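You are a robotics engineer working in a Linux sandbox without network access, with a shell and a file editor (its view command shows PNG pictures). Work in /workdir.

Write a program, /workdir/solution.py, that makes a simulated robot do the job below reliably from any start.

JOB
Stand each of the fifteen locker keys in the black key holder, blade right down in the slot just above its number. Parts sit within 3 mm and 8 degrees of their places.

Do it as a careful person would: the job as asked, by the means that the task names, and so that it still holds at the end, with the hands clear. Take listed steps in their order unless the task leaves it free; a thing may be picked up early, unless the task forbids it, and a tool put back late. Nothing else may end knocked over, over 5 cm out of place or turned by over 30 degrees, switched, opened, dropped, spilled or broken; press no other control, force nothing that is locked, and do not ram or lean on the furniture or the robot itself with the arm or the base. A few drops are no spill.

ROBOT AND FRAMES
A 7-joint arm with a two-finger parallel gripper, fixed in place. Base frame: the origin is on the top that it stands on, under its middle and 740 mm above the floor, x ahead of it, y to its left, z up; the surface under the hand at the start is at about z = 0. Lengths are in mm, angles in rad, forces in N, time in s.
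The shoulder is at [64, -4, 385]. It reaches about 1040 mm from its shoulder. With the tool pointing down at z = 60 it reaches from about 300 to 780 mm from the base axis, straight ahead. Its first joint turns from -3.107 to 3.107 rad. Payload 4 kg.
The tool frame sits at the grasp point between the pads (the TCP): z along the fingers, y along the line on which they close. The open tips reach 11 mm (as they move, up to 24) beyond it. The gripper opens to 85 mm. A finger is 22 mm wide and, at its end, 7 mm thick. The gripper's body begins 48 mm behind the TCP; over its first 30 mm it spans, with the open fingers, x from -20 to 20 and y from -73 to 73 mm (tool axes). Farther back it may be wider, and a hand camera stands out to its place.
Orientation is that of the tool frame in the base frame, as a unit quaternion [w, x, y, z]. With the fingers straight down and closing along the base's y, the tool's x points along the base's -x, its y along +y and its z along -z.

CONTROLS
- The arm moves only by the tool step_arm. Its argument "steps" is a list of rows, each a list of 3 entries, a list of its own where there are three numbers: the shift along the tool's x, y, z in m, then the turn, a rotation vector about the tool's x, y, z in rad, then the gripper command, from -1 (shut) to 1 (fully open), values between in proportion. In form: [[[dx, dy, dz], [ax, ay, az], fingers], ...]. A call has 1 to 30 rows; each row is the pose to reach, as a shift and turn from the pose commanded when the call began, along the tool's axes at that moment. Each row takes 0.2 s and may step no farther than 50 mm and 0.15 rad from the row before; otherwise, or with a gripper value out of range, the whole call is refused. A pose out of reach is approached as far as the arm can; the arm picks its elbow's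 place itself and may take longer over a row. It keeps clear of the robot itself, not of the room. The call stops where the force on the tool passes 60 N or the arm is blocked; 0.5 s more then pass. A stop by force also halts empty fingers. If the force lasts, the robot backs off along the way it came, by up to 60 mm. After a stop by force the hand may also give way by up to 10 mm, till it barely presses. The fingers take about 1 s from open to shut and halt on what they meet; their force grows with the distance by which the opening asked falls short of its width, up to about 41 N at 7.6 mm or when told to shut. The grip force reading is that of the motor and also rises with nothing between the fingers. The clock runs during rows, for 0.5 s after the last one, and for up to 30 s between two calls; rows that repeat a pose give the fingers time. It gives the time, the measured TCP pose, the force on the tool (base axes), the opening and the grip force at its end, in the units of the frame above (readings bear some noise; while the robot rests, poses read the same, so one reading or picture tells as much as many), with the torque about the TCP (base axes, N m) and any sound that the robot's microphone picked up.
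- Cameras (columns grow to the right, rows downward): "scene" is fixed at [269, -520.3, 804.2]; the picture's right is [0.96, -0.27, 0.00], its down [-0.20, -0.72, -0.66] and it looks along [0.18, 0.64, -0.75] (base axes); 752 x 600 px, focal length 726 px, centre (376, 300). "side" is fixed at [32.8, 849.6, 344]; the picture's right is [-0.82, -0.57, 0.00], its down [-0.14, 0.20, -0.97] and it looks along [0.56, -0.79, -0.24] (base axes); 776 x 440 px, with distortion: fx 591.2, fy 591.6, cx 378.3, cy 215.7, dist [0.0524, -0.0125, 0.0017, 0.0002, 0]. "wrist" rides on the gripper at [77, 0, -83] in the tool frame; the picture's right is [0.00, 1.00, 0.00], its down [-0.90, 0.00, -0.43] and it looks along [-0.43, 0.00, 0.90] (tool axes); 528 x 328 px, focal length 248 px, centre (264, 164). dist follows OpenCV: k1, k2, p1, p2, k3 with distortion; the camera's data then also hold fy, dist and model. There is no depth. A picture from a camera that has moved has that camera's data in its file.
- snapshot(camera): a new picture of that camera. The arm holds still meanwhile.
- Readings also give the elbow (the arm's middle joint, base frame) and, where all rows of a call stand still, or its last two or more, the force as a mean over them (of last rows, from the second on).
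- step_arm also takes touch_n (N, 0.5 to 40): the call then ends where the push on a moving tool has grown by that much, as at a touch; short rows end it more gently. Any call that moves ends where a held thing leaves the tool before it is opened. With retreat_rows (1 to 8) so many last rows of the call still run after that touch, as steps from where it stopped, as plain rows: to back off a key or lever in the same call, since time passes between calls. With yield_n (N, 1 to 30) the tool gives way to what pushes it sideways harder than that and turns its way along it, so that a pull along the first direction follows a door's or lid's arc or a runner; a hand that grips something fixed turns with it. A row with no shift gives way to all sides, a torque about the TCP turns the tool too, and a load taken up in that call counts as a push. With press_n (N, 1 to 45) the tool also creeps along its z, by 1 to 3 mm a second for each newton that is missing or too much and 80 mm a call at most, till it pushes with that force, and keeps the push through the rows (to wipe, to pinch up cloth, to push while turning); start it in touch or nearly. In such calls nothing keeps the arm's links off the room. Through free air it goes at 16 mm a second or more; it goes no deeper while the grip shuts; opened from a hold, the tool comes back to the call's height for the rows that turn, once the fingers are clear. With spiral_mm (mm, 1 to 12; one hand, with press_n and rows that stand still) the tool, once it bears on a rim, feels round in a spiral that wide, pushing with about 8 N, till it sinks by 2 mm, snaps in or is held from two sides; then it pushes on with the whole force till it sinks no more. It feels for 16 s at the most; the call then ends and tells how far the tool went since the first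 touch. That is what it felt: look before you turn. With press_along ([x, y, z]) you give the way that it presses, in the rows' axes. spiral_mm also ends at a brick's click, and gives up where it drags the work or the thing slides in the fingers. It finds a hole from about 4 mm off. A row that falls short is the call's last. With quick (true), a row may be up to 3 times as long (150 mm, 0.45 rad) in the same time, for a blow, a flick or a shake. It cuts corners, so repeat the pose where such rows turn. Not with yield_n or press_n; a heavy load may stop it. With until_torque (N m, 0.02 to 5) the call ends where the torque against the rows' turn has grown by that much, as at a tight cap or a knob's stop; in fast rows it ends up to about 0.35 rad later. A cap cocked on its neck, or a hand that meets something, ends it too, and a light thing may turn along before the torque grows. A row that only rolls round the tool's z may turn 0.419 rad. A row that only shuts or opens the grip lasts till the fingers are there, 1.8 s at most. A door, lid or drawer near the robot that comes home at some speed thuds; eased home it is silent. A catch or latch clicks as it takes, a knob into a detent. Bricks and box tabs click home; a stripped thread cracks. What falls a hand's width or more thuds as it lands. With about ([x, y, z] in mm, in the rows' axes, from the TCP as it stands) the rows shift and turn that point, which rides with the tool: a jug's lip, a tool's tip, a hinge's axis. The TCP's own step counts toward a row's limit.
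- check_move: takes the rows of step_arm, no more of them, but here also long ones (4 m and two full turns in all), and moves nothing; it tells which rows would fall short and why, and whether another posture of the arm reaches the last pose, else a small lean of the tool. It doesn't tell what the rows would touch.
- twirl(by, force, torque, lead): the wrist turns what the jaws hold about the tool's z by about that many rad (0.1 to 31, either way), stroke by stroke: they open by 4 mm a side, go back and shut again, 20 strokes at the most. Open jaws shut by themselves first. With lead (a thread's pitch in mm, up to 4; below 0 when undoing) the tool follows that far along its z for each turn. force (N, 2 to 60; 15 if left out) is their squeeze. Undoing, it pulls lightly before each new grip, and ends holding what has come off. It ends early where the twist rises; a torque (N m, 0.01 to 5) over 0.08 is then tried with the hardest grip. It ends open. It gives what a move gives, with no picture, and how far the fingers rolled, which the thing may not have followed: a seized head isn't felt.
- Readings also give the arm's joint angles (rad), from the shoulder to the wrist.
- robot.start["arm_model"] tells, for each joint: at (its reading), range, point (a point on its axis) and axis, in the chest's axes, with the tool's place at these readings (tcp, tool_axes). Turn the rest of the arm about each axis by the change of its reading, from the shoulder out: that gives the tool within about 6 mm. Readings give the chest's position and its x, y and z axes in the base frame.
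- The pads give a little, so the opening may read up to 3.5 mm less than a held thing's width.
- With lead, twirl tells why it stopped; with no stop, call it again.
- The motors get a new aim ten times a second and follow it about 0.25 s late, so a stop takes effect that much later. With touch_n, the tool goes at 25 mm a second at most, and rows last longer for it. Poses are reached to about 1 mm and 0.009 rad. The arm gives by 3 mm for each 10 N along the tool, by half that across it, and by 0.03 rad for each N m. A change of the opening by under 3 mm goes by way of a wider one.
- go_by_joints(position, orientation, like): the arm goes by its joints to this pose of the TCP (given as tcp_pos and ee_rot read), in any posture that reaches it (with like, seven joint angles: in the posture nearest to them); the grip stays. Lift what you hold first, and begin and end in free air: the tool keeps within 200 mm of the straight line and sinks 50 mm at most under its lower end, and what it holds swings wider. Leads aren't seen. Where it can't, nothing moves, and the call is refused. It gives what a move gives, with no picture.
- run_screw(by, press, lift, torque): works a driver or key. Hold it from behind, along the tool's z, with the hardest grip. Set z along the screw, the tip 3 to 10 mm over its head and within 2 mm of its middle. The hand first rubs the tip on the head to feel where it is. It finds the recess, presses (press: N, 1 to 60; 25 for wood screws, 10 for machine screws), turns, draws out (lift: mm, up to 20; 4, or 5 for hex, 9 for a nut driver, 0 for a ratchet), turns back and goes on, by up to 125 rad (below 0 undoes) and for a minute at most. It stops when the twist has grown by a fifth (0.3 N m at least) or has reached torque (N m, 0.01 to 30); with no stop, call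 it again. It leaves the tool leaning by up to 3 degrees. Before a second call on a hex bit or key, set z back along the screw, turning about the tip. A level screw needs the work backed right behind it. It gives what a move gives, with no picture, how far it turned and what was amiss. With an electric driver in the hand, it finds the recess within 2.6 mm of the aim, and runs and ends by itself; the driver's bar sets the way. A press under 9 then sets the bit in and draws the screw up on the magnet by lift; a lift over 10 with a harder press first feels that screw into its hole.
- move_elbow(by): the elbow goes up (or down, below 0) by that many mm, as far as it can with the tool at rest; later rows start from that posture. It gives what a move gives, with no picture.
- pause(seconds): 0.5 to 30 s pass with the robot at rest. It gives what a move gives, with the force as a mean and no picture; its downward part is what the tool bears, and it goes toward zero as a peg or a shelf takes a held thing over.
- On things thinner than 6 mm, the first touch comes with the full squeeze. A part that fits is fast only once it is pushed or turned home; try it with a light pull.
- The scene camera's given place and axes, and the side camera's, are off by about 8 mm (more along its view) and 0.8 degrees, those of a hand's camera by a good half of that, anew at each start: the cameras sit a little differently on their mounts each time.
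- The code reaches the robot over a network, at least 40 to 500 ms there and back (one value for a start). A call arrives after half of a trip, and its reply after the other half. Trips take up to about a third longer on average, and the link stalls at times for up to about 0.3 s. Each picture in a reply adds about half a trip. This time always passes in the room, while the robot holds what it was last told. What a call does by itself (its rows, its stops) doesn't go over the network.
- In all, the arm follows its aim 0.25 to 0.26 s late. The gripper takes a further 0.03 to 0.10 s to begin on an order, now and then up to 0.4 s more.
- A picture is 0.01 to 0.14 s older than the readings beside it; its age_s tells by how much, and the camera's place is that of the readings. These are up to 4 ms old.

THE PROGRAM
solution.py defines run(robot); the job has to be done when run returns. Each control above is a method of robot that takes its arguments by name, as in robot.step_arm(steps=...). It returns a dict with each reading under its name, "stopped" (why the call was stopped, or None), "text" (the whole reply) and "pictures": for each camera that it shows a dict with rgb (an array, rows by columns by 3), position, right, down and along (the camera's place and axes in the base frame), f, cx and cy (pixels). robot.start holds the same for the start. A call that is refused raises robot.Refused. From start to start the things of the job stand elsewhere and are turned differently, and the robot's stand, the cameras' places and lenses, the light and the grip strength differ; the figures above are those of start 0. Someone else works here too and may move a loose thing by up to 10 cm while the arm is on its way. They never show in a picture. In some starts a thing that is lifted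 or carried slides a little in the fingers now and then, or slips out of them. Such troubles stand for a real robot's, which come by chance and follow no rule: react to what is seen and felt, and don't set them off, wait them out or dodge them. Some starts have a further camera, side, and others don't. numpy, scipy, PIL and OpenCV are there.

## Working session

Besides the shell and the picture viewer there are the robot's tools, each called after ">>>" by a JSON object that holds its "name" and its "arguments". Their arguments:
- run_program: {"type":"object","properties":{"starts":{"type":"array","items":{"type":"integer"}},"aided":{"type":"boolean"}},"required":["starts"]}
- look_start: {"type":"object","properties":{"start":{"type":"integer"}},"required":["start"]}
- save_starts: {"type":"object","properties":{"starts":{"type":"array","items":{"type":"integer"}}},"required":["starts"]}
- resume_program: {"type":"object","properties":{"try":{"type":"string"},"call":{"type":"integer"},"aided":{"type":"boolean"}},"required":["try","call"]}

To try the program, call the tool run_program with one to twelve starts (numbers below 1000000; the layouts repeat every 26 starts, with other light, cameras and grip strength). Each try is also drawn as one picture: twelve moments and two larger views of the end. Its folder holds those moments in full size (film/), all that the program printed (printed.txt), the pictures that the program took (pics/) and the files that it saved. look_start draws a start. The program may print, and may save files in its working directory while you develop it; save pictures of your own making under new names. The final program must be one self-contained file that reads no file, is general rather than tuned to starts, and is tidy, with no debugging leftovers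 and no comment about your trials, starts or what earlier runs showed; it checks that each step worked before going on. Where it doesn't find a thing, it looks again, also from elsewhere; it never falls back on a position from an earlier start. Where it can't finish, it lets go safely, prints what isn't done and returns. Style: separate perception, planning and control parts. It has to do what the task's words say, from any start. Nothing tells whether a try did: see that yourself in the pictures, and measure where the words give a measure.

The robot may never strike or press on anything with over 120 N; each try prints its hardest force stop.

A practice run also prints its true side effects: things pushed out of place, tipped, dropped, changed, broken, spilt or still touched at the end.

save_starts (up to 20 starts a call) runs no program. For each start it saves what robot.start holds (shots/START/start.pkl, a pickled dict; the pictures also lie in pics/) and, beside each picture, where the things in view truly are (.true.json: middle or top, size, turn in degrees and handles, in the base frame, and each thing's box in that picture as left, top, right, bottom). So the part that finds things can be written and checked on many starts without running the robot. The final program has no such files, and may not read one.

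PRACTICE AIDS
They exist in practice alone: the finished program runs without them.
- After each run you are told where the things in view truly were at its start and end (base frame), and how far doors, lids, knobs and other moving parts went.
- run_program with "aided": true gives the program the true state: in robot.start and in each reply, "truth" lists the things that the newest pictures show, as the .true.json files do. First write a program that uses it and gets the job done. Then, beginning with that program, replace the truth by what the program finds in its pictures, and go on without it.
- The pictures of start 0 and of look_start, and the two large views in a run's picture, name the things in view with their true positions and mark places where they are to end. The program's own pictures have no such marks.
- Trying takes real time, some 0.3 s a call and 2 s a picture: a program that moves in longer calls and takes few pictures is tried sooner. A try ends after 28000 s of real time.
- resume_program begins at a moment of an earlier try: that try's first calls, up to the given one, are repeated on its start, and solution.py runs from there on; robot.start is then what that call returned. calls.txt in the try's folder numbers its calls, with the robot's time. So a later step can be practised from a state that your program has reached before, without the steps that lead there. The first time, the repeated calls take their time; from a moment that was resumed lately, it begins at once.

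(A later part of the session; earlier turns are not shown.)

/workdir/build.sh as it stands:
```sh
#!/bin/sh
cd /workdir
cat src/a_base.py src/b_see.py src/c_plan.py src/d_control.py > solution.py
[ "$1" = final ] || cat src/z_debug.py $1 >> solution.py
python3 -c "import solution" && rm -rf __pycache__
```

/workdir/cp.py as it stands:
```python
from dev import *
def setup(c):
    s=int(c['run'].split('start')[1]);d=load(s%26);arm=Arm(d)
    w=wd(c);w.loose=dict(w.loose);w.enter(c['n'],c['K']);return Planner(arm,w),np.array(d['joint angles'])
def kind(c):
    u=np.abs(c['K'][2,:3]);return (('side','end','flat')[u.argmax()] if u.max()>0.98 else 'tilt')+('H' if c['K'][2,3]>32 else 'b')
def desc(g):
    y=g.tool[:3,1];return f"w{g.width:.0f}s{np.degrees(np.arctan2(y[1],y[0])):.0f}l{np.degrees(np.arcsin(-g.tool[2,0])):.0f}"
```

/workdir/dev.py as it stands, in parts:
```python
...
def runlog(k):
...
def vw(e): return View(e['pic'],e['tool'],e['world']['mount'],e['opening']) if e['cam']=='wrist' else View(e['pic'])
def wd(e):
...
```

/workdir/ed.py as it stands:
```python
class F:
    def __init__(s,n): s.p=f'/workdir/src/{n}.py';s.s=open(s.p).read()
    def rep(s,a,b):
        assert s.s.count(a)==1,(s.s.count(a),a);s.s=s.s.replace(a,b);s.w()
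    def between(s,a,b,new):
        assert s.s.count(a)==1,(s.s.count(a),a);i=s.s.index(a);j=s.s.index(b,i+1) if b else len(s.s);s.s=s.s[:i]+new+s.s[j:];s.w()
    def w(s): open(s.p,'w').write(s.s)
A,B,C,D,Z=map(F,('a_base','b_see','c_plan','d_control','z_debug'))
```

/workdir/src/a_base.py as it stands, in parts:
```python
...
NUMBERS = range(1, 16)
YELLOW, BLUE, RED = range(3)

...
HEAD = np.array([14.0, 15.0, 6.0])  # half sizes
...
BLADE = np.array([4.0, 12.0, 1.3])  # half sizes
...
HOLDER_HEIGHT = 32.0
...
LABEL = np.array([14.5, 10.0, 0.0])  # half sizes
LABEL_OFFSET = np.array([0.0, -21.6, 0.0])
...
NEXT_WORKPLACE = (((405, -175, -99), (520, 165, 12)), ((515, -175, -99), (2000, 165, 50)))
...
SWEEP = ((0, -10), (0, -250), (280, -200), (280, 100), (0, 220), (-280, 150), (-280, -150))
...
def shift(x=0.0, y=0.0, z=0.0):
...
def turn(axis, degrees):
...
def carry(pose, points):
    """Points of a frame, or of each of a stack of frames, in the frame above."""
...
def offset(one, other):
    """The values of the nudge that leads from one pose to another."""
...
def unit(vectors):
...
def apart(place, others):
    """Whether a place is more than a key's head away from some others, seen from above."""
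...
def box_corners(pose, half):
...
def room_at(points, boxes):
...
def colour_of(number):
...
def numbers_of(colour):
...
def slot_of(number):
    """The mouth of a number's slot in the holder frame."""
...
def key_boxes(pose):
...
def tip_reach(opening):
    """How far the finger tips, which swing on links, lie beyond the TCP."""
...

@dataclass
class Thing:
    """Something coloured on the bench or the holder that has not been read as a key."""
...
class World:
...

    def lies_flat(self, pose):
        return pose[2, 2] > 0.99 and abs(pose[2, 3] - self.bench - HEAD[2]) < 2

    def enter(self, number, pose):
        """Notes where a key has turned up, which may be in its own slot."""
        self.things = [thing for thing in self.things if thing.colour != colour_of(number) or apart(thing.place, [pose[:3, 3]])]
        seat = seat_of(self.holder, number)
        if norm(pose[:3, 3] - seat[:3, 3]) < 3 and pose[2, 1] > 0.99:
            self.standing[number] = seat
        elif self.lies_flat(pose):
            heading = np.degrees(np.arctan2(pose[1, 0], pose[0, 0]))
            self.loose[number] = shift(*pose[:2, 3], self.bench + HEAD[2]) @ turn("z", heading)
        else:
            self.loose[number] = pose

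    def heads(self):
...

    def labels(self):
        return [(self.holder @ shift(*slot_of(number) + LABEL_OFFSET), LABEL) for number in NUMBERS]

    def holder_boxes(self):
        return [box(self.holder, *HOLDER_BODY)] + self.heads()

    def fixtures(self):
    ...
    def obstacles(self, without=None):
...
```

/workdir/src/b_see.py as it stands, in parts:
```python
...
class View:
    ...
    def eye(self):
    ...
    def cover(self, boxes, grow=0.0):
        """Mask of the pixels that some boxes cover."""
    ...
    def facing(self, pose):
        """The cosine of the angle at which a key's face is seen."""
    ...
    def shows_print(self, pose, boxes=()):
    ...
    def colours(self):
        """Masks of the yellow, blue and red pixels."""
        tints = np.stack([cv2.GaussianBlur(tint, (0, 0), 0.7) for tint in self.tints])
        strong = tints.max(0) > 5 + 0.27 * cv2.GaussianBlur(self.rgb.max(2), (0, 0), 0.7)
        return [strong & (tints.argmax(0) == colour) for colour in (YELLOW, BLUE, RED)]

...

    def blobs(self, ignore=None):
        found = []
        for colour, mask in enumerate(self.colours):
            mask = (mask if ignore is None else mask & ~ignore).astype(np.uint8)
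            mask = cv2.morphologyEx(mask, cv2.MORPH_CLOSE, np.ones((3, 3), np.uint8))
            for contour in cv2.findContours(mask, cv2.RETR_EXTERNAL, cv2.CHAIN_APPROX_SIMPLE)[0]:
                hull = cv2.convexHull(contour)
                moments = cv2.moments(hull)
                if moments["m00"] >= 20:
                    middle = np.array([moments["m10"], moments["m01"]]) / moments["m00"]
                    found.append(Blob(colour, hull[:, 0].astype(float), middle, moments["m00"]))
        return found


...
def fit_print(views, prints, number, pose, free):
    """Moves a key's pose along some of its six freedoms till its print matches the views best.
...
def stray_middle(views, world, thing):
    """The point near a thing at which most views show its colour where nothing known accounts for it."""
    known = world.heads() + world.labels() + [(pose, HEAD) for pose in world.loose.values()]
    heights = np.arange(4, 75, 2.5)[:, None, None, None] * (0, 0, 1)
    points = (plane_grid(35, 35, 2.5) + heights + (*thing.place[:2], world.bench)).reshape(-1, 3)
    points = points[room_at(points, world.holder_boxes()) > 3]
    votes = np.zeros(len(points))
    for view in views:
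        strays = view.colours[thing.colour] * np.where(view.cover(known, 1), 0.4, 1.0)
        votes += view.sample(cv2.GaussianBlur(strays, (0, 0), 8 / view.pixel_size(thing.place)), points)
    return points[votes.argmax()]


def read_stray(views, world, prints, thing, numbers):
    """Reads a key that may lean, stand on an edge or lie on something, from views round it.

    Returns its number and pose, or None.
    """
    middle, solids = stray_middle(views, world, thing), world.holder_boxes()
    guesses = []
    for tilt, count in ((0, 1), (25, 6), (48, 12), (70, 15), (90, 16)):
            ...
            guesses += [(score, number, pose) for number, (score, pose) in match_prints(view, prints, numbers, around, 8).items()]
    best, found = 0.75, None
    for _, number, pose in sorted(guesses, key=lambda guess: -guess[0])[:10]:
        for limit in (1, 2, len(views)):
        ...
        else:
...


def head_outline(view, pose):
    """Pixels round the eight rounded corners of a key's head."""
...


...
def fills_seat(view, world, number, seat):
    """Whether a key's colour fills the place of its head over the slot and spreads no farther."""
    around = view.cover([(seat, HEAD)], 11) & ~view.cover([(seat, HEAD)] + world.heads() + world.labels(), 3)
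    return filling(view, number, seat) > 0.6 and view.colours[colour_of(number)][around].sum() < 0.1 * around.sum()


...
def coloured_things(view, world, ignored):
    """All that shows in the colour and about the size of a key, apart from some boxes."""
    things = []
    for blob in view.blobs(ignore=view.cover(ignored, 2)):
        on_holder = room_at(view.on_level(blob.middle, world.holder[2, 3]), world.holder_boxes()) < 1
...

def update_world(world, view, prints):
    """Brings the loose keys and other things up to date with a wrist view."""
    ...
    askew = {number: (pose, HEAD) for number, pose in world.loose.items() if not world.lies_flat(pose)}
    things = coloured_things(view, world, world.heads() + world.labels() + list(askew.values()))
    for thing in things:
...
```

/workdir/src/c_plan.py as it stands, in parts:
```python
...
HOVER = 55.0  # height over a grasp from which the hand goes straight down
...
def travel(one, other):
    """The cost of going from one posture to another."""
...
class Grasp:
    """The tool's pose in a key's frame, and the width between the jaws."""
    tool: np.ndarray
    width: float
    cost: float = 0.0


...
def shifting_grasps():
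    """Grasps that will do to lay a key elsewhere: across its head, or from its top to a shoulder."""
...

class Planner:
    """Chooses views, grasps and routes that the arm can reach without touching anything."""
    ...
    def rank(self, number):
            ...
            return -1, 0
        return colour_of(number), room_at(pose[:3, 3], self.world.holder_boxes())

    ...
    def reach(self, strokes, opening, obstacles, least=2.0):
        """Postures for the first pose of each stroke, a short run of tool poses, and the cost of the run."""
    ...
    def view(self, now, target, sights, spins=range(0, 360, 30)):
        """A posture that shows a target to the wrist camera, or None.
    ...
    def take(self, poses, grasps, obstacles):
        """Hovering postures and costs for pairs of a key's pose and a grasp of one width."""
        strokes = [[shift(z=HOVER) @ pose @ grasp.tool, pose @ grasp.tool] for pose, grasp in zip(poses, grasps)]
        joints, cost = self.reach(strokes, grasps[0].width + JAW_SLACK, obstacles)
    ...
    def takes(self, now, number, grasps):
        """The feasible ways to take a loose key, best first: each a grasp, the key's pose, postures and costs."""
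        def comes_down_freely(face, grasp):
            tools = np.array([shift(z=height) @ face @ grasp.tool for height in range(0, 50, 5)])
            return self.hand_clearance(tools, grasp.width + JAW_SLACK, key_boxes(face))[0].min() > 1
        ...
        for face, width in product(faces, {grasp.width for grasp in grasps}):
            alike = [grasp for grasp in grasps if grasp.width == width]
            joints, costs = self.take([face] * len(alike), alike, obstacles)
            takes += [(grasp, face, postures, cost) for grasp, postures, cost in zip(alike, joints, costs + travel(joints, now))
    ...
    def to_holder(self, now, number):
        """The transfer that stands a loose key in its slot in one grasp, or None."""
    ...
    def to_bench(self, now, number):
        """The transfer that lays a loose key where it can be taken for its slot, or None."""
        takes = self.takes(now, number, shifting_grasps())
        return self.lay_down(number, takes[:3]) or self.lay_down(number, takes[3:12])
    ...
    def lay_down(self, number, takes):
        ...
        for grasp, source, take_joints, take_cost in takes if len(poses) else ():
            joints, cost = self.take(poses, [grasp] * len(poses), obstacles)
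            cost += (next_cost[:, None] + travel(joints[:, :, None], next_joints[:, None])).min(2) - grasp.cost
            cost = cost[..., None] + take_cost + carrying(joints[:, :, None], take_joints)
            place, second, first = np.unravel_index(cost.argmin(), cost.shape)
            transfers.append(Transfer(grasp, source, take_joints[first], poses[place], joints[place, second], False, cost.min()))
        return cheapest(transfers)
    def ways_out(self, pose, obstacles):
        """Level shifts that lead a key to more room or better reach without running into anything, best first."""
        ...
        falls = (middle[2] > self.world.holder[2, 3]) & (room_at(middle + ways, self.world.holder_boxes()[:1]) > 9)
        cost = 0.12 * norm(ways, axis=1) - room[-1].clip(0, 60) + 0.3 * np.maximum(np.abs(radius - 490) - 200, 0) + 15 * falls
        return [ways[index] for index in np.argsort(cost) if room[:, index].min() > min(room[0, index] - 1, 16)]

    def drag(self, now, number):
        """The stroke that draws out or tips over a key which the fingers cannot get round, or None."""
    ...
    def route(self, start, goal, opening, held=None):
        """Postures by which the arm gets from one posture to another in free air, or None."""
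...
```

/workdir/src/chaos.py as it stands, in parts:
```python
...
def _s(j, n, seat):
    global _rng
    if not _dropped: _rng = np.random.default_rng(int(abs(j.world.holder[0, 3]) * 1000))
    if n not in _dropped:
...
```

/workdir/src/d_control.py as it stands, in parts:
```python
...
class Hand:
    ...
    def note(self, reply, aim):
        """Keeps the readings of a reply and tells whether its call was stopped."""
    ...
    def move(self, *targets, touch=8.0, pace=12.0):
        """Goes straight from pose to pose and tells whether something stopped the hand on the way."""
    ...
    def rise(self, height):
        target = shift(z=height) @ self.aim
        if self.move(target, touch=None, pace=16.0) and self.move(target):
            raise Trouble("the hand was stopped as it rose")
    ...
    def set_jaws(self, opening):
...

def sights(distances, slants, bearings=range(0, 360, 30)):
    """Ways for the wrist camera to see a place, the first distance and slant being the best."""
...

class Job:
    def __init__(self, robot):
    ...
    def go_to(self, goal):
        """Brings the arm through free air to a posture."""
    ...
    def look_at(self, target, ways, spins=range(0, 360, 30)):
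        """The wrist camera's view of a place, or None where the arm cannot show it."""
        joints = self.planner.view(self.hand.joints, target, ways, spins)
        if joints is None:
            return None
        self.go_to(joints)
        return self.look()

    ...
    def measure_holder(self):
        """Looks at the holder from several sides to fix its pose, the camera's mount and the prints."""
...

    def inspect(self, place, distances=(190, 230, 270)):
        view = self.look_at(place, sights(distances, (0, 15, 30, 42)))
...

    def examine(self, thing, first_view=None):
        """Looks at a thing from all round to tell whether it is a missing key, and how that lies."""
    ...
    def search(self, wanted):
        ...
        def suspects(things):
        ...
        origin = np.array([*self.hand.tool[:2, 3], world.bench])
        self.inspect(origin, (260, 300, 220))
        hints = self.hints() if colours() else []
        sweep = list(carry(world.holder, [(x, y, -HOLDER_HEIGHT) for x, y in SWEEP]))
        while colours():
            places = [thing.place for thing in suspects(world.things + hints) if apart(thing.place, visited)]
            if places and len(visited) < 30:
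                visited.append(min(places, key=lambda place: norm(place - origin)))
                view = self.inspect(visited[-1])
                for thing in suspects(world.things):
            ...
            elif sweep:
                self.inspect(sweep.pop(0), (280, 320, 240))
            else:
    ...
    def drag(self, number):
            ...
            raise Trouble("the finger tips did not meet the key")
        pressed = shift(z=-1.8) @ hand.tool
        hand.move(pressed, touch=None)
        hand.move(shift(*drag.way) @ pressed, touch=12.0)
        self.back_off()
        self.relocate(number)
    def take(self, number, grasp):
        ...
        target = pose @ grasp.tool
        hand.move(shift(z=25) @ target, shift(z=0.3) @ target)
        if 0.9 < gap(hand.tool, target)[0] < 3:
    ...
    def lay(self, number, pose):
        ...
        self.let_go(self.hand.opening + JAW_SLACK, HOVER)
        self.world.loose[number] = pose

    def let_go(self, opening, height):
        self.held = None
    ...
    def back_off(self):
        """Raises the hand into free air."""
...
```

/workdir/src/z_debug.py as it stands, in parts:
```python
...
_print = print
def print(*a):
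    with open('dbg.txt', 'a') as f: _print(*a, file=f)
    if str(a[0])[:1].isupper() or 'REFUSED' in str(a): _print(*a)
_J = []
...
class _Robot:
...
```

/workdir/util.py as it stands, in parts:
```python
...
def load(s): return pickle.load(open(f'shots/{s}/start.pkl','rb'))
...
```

View /workdir/pics/a.png

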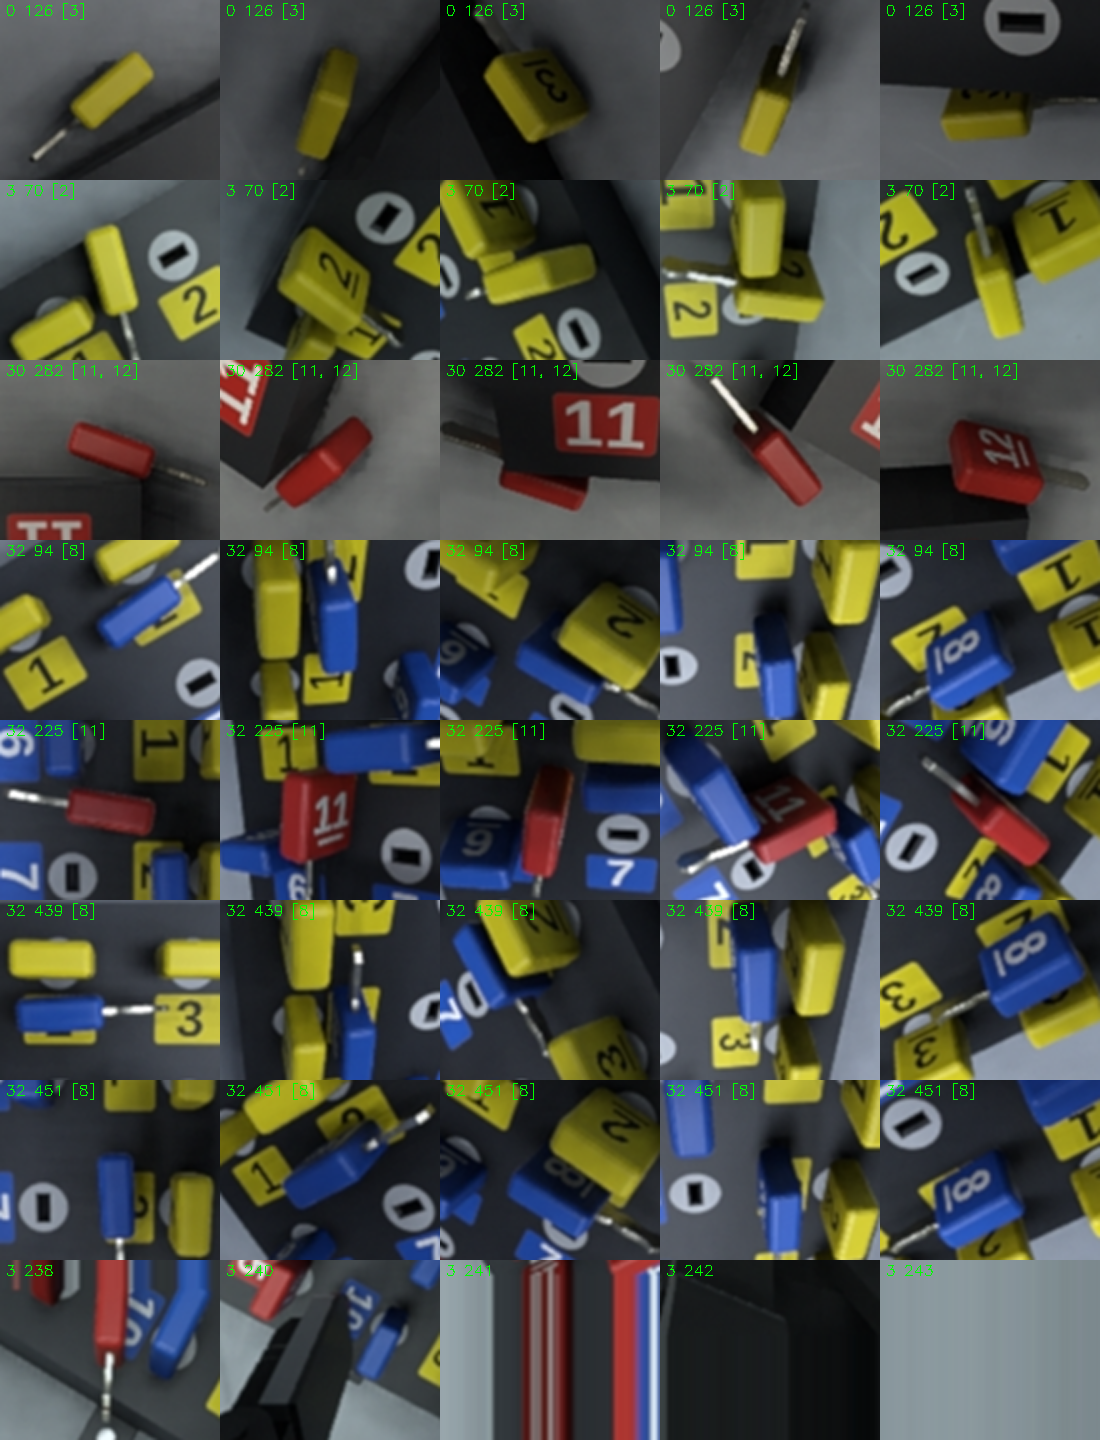

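```bash
cd /workdir && python3 - <<'E'
from ed import *
A.between('    def labels(self):','    def holder_boxes(','''    def on_holder(self, colour):
        """The labels and the standing heads of a colour."""
        labels = [(self.holder @ shift(*slot_of(number) + LABEL_OFFSET), LABEL) for number in numbers_of(colour)]
        return labels + [(self.standing[number], HEAD) for number in numbers_of(colour) if number in self.standing]

''')
B.rep('''    def blobs(self, ignore=None):
        found = []
        for colour, mask in enumerate(self.colours):
            mask = (mask if ignore is None else mask & ~ignore).astype(np.uint8)
''','''    def blobs(self, ignored=((), (), ())):
        """The coloured patches, leaving out some boxes for each colour."""
        found = []
        for colour, mask in enumerate(self.colours):
            mask = (mask & ~self.cover(ignored[colour], 2)).astype(np.uint8)
''')
B.rep('''    known = world.heads() + world.labels() + [(pose, HEAD) for pose in world.loose.values()]''','''    known = world.on_holder(thing.colour) + [(pose, HEAD) for pose in world.loose.values()]''')
B.rep('''~view.cover([(seat, HEAD)] + world.heads() + world.labels(), 3)''','''~view.cover([(seat, HEAD)] + world.on_holder(colour_of(number)), 3)''')
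B.rep('''view.blobs(ignore=view.cover(ignored, 2))''','''view.blobs(ignored)''')
B.rep('''    things = coloured_things(view, world, world.heads() + world.labels() + list(askew.values()))''','''    things = coloured_things(view, world, [world.on_holder(colour) + list(askew.values()) for colour in COLOURS])''')
B.rep('''for colour in (YELLOW, BLUE, RED)]''','''for colour in COLOURS]''')
A.rep('''YELLOW, BLUE, RED = range(3)''','''COLOURS = range(3)  # yellow, blue and red: one for each row of five''')
D.rep('self.world.holder_boxes())','[self.world.holder_boxes()] * len(COLOURS))')
A.rep('''    def lies_flat(self''','''    def next_door(self, place):
        return carry(inv(self.holder), place)[0] > NEXT_WORKPLACE[0][0][0] - 10

    def lies_flat(self''')
D.rep('''            places = [thing.place for thing in suspects(world.things + hints) if apart(thing.place, visited)]
''','''            places = [thing.place for thing in suspects(world.things + hints)
                      if apart(thing.place, visited) and not (sweep and world.next_door(thing.place))]
''')
C.rep('''    """The tool's pose in a key's frame, and the width between the jaws."""
    tool: np.ndarray
    width: float
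    cost: float = 0.0
''','''    """The tool's pose in a key's frame, the width between the jaws, and the pose in which a key
    that is to lie flat is let go, in the frame of that key."""
    tool: np.ndarray
    width: float
    cost: float
    release: np.ndarray = field(default_factory=lambda: np.eye(4))
''')
C.rep('''@dataclass
class Transfer:''','''def tipping_grasps():
    """Grasps on both faces of a key that stands on an edge; it is let go aslant, so that it falls flat."""
    grasps = []
    for spin, side in product(range(0, 360, 15), (0, 180)):
        tool = turn("z", spin) @ turn("x", 90) @ turn("z", side) @ shift(z=-1 - tip_reach(2 * HEAD[2]))
        aslant = turn("z", spin) @ turn("x", 52) @ turn("z", -spin)
        lowest = min(box_corners(*part)[:, 2].min() for part in key_boxes(aslant))
        grasps.append(Grasp(tool, 2 * HEAD[2], 2.0, shift(z=1 - HEAD[2] - lowest) @ aslant))
    return grasps


def above(tool, distance):
    """A pose from which the hand comes down to another with no motion along the line of its jaws."""
    return shift(*distance * unit((0, 0, 1) - tool[2, 1] * tool[:3, 1])) @ tool


@dataclass
class Transfer:''')
C.rep('''[[shift(z=HOVER) @ pose @ grasp.tool, pose @ grasp.tool] for''','''[[above(pose @ grasp.tool, HOVER), pose @ grasp.tool] for''')
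C.rep('''[shift(z=height) @ face @ grasp.tool for height''','''[above(face @ grasp.tool, height) for height''')
C.rep('''            alike = [grasp for grasp in grasps if grasp.width == width]
''','''            alike = [grasp for grasp in grasps if grasp.width == width and (face @ grasp.tool)[2, 2] < -0.4]
            if not alike:
                continue
''')
C.rep('''self.takes(now, number, shifting_grasps())''','''self.takes(now, number, shifting_grasps() + tipping_grasps())''')
C.rep('''            joints, cost = self.take(poses, [grasp] * len(poses), obstacles)
''','''            goals = poses @ grasp.release
            joints, cost = self.take(goals, [grasp] * len(goals), obstacles)
''')
C.rep('poses[place], joints[place, second]','goals[place], joints[place, second]')
C.rep('''        cost = 0.12 * norm(ways, axis=1) - room[-1].clip(0, 60) + 0.3 * np.maximum(np.abs(radius - 490) - 200, 0) + 15 * falls
''','''        cost = (0.12 * norm(ways, axis=1) + ((radius - 490) / 45) ** 2 + 15 * falls
                - room[-1].clip(0, 60) - 0.15 * room_at(middle + ways, self.world.fixtures()).clip(0, 200))
''')
D.rep('''hand.move(shift(z=25) @ target, shift(z=0.3) @ target)''','''hand.move(above(target, 25), above(target, 0.3))''')
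D.rep('''        self.world.loose[number] = pose

    def let_go''','''        if self.world.lies_flat(pose):
            self.world.loose[number] = pose

    def let_go''')
D.rep('''        target = shift(z=height) @ self.aim
''','''        target = above(self.aim, height)
''')
D.rep('''        if joints is None:
            return None
        self.go_to(joints)
''','''        if joints is None or self.planner.route(self.hand.joints, joints, self.hand.opening) is None:
            return None
        self.go_to(joints)
''')
E
cat > cp2.py <<'E'
from cp import *
g,b=pickle.load(open(sys.argv[1],'rb'))
for c in g:
    if 'NOPLAN' in c['plan'] and (c['fresh'] or len(sys.argv)>2):
        P,q=setup(c);n=c['n'];t0=time.time();t=P.to_holder(q,n) or P.to_bench(q,n)
        print(c['run'][9:],c['pic'],n,kind(c),carry(inv(P.world.holder),c['K'][:3,3]).round(),t and (desc(t.grasp),round(t.cost,1),(t.source@t.grasp.tool)[2,2].round(2),P.route(t.take_joints,t.goal_joints,12,inv(t.grasp.tool)) is not None),f'{time.time()-t0:.1f}s')
E
python3 cp2.py c.pkl | sed 's/np.float64//g'
```

```text
0 31 4 sideb [163. 160. -19.] ('w12s136l-0', (9.1), (-0.97), True) 0.8s
0 130 3 sideb [ 14.  99. -18.] None 0.1s
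0 271 2 sideb [-89. 145. -19.] ('w12s-14l-0', (7.9), (-0.96), True) 0.8s
0 480 14 flatH [ 67. -30.   6.] None 0.1s
0 510 12 endH [-26.  22.  15.] ('w12s46l-0', (9.4), (-0.97), True) 0.6s
3 74 2 sideH [-76.  63.  13.] None 0.1s
3 117 9 sideH [67. 26. 13.] ('w12s-0l-0', (10.0), (-1.0), True) 0.6s
3 237 13 endH [ 82. -42.  15.] None 0.1s
30 82 6 sideH [-95. -57.  14.] ('w12s-29l-0', (7.9), (-1.0), True) 0.5s
30 262 13 flatH [ 13. -28.   6.] None 0.1s
30 286 12 sideb [-126. -109.  -18.] None 0.1s
32 43 1 tiltb [-254.   45.  -22.] None 0.0s
32 98 8 sideH [-61.  37.  14.] None 0.1s
32 152 7 flatH [-121.   32.    6.] None 0.1s
32 188 14 sideb [  87. -191.  -19.] ('w12s-59l-0', (8.2), (-0.86), True) 0.6s
32 218 11 sideH [-82.  19.  14.] ('w12s-29l-0', (8.0), (-1.0), True) 0.8s
32 362 12 endb [  13. -130.  -17.] ('w12s61l-0', (8.1), (-1.0), True) 0.8s
```

```bash
cd /workdir && python3 - <<'E'
from ed import *
C.between('def tipping_grasps():','def above(','''def tipping_grasps():
    """Grasps from above for a key that stands on an edge; it is let go aslant, so that it falls flat."""
    ways = [(spin, 0, 2 * HEAD[2], 1, 0) for spin in range(0, 360, 15)]
    for aside in (-5, 0, 5):
        ways += [(spin, 90, 2 * HEAD[0], 1, aside) for spin in (0, 180)]
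        ways += [(spin, 90, 2 * HEAD[1], BLADE[0] + 2, aside) for spin in (90, 270)]
    grasps = []
    for (spin, twist, width, end, aside), side in product(ways, (0, 180)):
        tool = turn("z", spin) @ turn("x", 90) @ turn("z", twist + side) @ shift(aside, 0, -end - tip_reach(width))
        aslant = turn("z", spin) @ turn("x", 52) @ turn("z", -spin)
        lowest = min(box_corners(*part)[:, 2].min() for part in key_boxes(aslant))
        grasps.append(Grasp(tool, width, 2 + twist / 90, shift(z=1 - HEAD[2] - lowest) @ aslant))
    return grasps


''')
A.rep('''        elif self.lies_flat(pose):
            heading = np.degrees(np.arctan2(pose[1, 0], pose[0, 0]))
            self.loose[number] = shift(*pose[:2, 3], self.bench + HEAD[2]) @ turn("z", heading)
        else:
            self.loose[number] = pose
''','''        else:
            self.loose[number] = self.laid_flat(pose) if self.lies_flat(pose) else pose
''')
A.rep('''    def enter(self''','''    def laid_flat(self, pose):
        return shift(*pose[:2, 3], self.bench + HEAD[2]) @ turn("z", np.degrees(np.arctan2(pose[1, 0], pose[0, 0])))

    def enter(self''')
B.between('''    best, found = 0.75, None''','def head_outline(','''    fits = []
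    for _, number, pose in sorted(guesses, key=lambda guess: -guess[0])[:10]:
        score, pose = fit_freely(views, world, prints, number, pose)
        taken = solids + [(other, HEAD) for other in world.loose.values()]
        if score > 0.75 and room_at(pose[:3, 3], taken) > 3 and pose[2, 3] > world.bench + 3:
            fits.append((score, number, pose))
    return max(fits, key=lambda fit: fit[0])[1:] if fits else None


''')
B.rep('''def read_stray(''','''def fit_freely(views, world, prints, number, pose):
    """The correlation and pose of a key fitted in all freedoms, or flat on the bench where that fits as well."""
    for count, free in ((1, (0, 1, 5)), (2, range(6)), (len(views), range(6))):
        clear = [view for view in views if view.shows_print(pose, world.holder_boxes())]
        if len(clear) < 2:
            return 0.0, pose
        score, pose = fit_print(sorted(clear, key=lambda view: -view.facing(pose))[:count], prints, number, pose, free)
    pose = pose if pose[2, 2] > 0 else pose @ turn("y", 180)
    flat_score, flat = fit_print(clear, prints, number, world.laid_flat(pose), (0, 1, 5))
    return score, flat if flat_score > score - 0.02 else pose


def read_stray(''')
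E
python3 cp2.py c.pkl | sed 's/np.float64//g' | grep -v w12; python3 - <<'E'
from dev import *
R=runlog('011_start32');L=R['log'];print([t for t in L[43]['truth'] if 'one' in str(t.get('name'))])
w=wd(L[43]);print(read_stray([vw(e) for e in L[41:44]],w,R['prints'],Thing(0,carry(w.holder,np.array([-254,45,-25.]))),[1]))
E
cat > src/p3.py <<'E'

def run(robot):
    r = _Robot(robot); j = Job(r); h = j.hand
    for view in j.measure_holder(): update_world(j.world, view, j.prints)
    w = j.world
    ns = sorted(w.loose, key=lambda n: abs(norm(w.loose[n][:2, 3]) - 520))
    tests = [(0, 0, 4), (0, 0, 10), (14, 0, 6), (14, 90, 6), (28, 45, 6), (40, 90, 6), (0, 0, 0), (0, 0, 2)]
    for n, (lean, spin, force) in zip(ns, tests):
      try:
        pose = w.loose[n]; b = np.degrees(np.arctan2(-pose[1, 3], -pose[0, 3]))
        tilt = turn("z", b) @ turn("y", lean) @ turn("z", spin) @ turn("x", 180)
        touch = shift(*pose[:2, 3], w.bench + 12) @ shift(z=np.abs(tilt[2, :2]) @ (11, 7.5)) @ tilt @ shift(z=-tip_reach(0))
        way = 40 * unit(j.planner.ways_out(pose, w.obstacles(n))[0])
        q, c = j.planner.reach([[shift(z=55) @ touch, touch]], 0, w.obstacles(n), .5); c += travel(q, h.joints)
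        if not np.isfinite(c.min()): _print('skip', n); continue
        h.set_jaws(0); j.go_to(q[0, c[0].argmin()])
        h.move(shift(z=8) @ touch, touch=4.); h.move(shift(z=-7) @ touch, touch=3., pace=2.)
        dz = h.tool[2, 3] - touch[2, 3]; Rt = h.aim[:3, :3].T
        if force:
            rows = [[[0, 0, 0], [0, 0, 0], -1]] * 4 + [[(Rt @ way / 1000 * i / 8).tolist(), [0, 0, 0], -1] for i in range(1, 9)]
            x = r.step_arm(steps=rows, press_n=force, press_along=(Rt @ (0, 0, -1)).tolist()); h.note(x, None)
        else:
            h.move(shift(z=-3.5) @ h.tool, touch=None); h.move(shift(*way) @ h.aim, touch=15., pace=5.); x = r.pause(seconds=.5)
        went = h.tool[:3, 3] - touch[:3, 3]
        j.back_off(); del w.loose[n]; j.inspect(pose[:3, 3])
        _print(n, lean, spin, force, 'dz', round(dz, 1), 'way', way, 'went', went, 'f', x['ft_force'], x['stopped'], 'moved', (w.loose[n] - pose)[:3, 3], offset(pose, w.loose[n])[5].round())
      except Exception as e: _print(n, repr(e))
E
./build.sh src/p3.py
```

```text
0 130 3 sideb [ 14.  99. -18.] ('w30s-90l-90', (8.5), (-1.0), True) 0.8s
0 480 14 flatH [ 67. -30.   6.] None 0.1s
3 74 2 sideH [-76.  63.  13.] ('w30s-90l-90', (9.4), (-1.0), True) 0.8s
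3 237 13 endH [ 82. -42.  15.] None 0.1s
30 262 13 flatH [ 13. -28.   6.] None 0.1s
30 286 12 sideb [-126. -109.  -18.] ('w30s-90l90', (9.5), (-1.0), True) 0.7s
32 43 1 tiltb [-254.   45.  -22.] None 0.0s
32 98 8 sideH [-61.  37.  14.] ('w30s90l-90', (10.1), (-1.0), True) 0.6s
32 152 7 flatH [-121.   32.    6.] None 0.1s
[{'name': 'locker one key', 'centre': [397.0, 715.0, 12.0], 'size': [28.0, 12.0, 54.0], 'yaw': -142.0, 'tilt': 101, 'foot_top_z': [0.0, 24.0]}]
(1, array([[  0.79,  -0.61,  -0.04, 389.74],
       [  0.6 ,   0.77,   0.22, 723.87],
       [ -0.1 ,  -0.2 ,   0.97,   9.89],
       [  0.  ,   0.  ,   0.  ,   1.  ]]))
```

>>> {"name": "run_program", "arguments": {"starts": [33], "aided": true}}

```text
start 33: the program ran to its end; ended at 169 s after 82 calls; force stops 0; side effects: none; picture: runs/012_start33/film.png
truly, at the start (base frame, mm): locker one key middle [279.0, -211.0, 6.0], turned -152.0 degrees; locker two key middle [783.0, -221.0, 6.0], turned 174.0 degrees; locker three key middle [639.0, -204.0, 6.0], turned -158.0 degrees; locker four key middle [510.0, -138.0, 6.0], turned 97.0 degrees; locker five key middle [269.0, -315.0, 6.0], turned 151.0 degrees; locker six key middle [299.0, -493.0, 6.0], turned -168.0 degrees; locker seven key middle [804.0, -351.0, 6.0], turned 165.0 degrees; locker eight key middle [261.0, -407.0, 6.0], turned 169.0 degrees; locker nine key middle [675.0, -511.0, 6.0], turned -130.0 degrees; locker ten key middle [185.0, -309.0, 6.0], turned -170.0 degrees; locker eleven key middle [376.0, -172.0, 6.0], turned -113.0 degrees; locker twelve key middle [776.0, -440.0, 6.0], turned 173.0 degrees; locker thirteen key middle [152.0, -223.0, 6.0], turned 177.0 degrees; locker fourteen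 key middle [523.0, -196.0, 6.0], turned 75.0 degrees; locker fifteen key middle [657.0, -418.0, 6.0], turned 171.0 degrees; cable guard middle [10.0, -386.0, 20.0], turned -180.0 degrees
truly, at the end (base frame, mm): locker one key middle [290.0, -191.0, 6.0], turned -153.0 degrees; locker two key middle [783.0, -221.0, 6.0], turned 174.0 degrees; locker three key middle [624.0, -176.0, 6.0], turned -158.0 degrees; locker four key middle [533.0, -117.0, 6.0], turned 97.0 degrees; locker five key middle [269.0, -315.0, 6.0], turned 151.0 degrees; locker six key middle [284.0, -466.0, 6.0], turned -168.0 degrees; locker seven key middle [804.0, -351.0, 6.0], turned 165.0 degrees; locker eight key middle [201.0, -372.0, 6.0], turned 170.0 degrees; locker nine key middle [675.0, -511.0, 6.0], turned -130.0 degrees; locker ten key middle [185.0, -309.0, 6.0], turned -170.0 degrees; locker eleven key middle [376.0, -172.0, 6.0], turned -113.0 degrees; locker twelve key middle [776.0, -440.0, 6.0], turned 173.0 degrees; locker thirteen key middle [152.0, -223.0, 6.0], turned 177.0 degrees; locker fourteen key middle [492.0, -189.0, 6.0], turned 75.0 degrees; locker fifteen key middle [657.0, -418.0, 6.0], turned 171.0 degrees; brass bush middle [50.0, -206.0, 14.0], turned 180.0 degrees
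4 0 0 4 dz -0.4 way [28.32 28.25  0.  ] went [29.52 27.77 -0.41] f [-1.2, -0.6, 2.8] None moved [23.1  20.91  0.  ] 0.0
14 0 0 10 dz -0.2 way [-38.62  10.4    0.  ] went [-34.3    7.93  -0.41] f [3.9, -0.4, 11.3] None moved [-30.93   7.18   0.  ] -0.0
8 14 0 6 dz -7.1 way [-34.66 -19.96   0.  ] went [-32.07 -19.1  -12.36] f [2.7, 3.5, 8.1] None moved [-59.35  34.95   0.  ] 1.0
6 14 90 6 dz -1.2 way [-19.96  34.66   0.  ] went [-18.2   32.7   -1.41] f [0.3, -1.0, 5.6] None moved [-14.85  26.88   0.  ] -0.0
skip 11
skip 5
3 0 0 0 dz -0.3 way [-19.96  34.66   0.  ] went [-19.24  33.76  -0.41] f [0.5, -0.8, 5.6] None moved [-15.9   28.13   0.  ] -1.0
1 0 0 2 dz -0.4 way [20.04 34.62  0.  ] went [19.49 34.3  -0.41] f [0.0, 0.2, 0.6] None moved [10.7 19.6  0. ] -0.0
```

```bash
cd /workdir && python3 - <<'E'
from ed import *
D.rep('''        pressed = shift(z=-1.8) @ hand.tool
        hand.move(pressed, touch=None)
        hand.move(shift(*drag.way) @ pressed, touch=12.0)
''','''        pressed = shift(z=-4) @ hand.tool
        hand.move(pressed, touch=None)
        hand.move(shift(*drag.way) @ pressed, touch=14.0, pace=5.0)
''')
D.between('    def inspect(self','    def examine(','''    def inspect(self, place, ways):
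        view = self.look_at(place, ways)
        if view is not None:
            update_world(self.world, view, self.prints)
        return view

''')
D.rep('self.inspect(origin, (260, 300, 220))','self.inspect(origin, WIDE_SIGHTS)')
D.rep('self.inspect(visited[-1])','self.inspect(visited[-1], CLOSE_SIGHTS)')
D.rep('self.inspect(sweep.pop(0), (280, 320, 240))','self.inspect(*sweep.pop(0))')
D.rep('''        sweep = list(carry(world.holder, [(x, y, -HOLDER_HEIGHT) for x, y in SWEEP]))
''','''        sweep = [(world.holder[:3, 3], sights((240, 280), (30, 20), (side, side - 30, side + 30))) for side in (270, 90)]
        sweep += [(carry(world.holder, (x, y, -HOLDER_HEIGHT)), WIDE_SIGHTS) for x, y in SWEEP]
''')
i=D.s.index('def sights(');j=D.s.index('class Job:');f=D.s[i:j];D.rep(f,'')
C.rep('class Planner:',f+'''CLOSE_SIGHTS = sights((190, 230, 270), (0, 15, 30, 42))
WIDE_SIGHTS = sights((280, 320, 240), (0, 15, 30, 42))


class Planner:''')
E
sed -i 's/\* 1000))/* 1000) + 7)/' src/chaos.py; sed -i "s/if str(a\[0\])\[:1\].isupper() or 'REFUSED' in str(a)/if str(a[0])[:1].isupper() and 'Chaos' not in str(a) and 'on purpose' not in str(a)/" src/z_debug.py; ./build.sh src/chaos.py
```

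```text
(no output)
```

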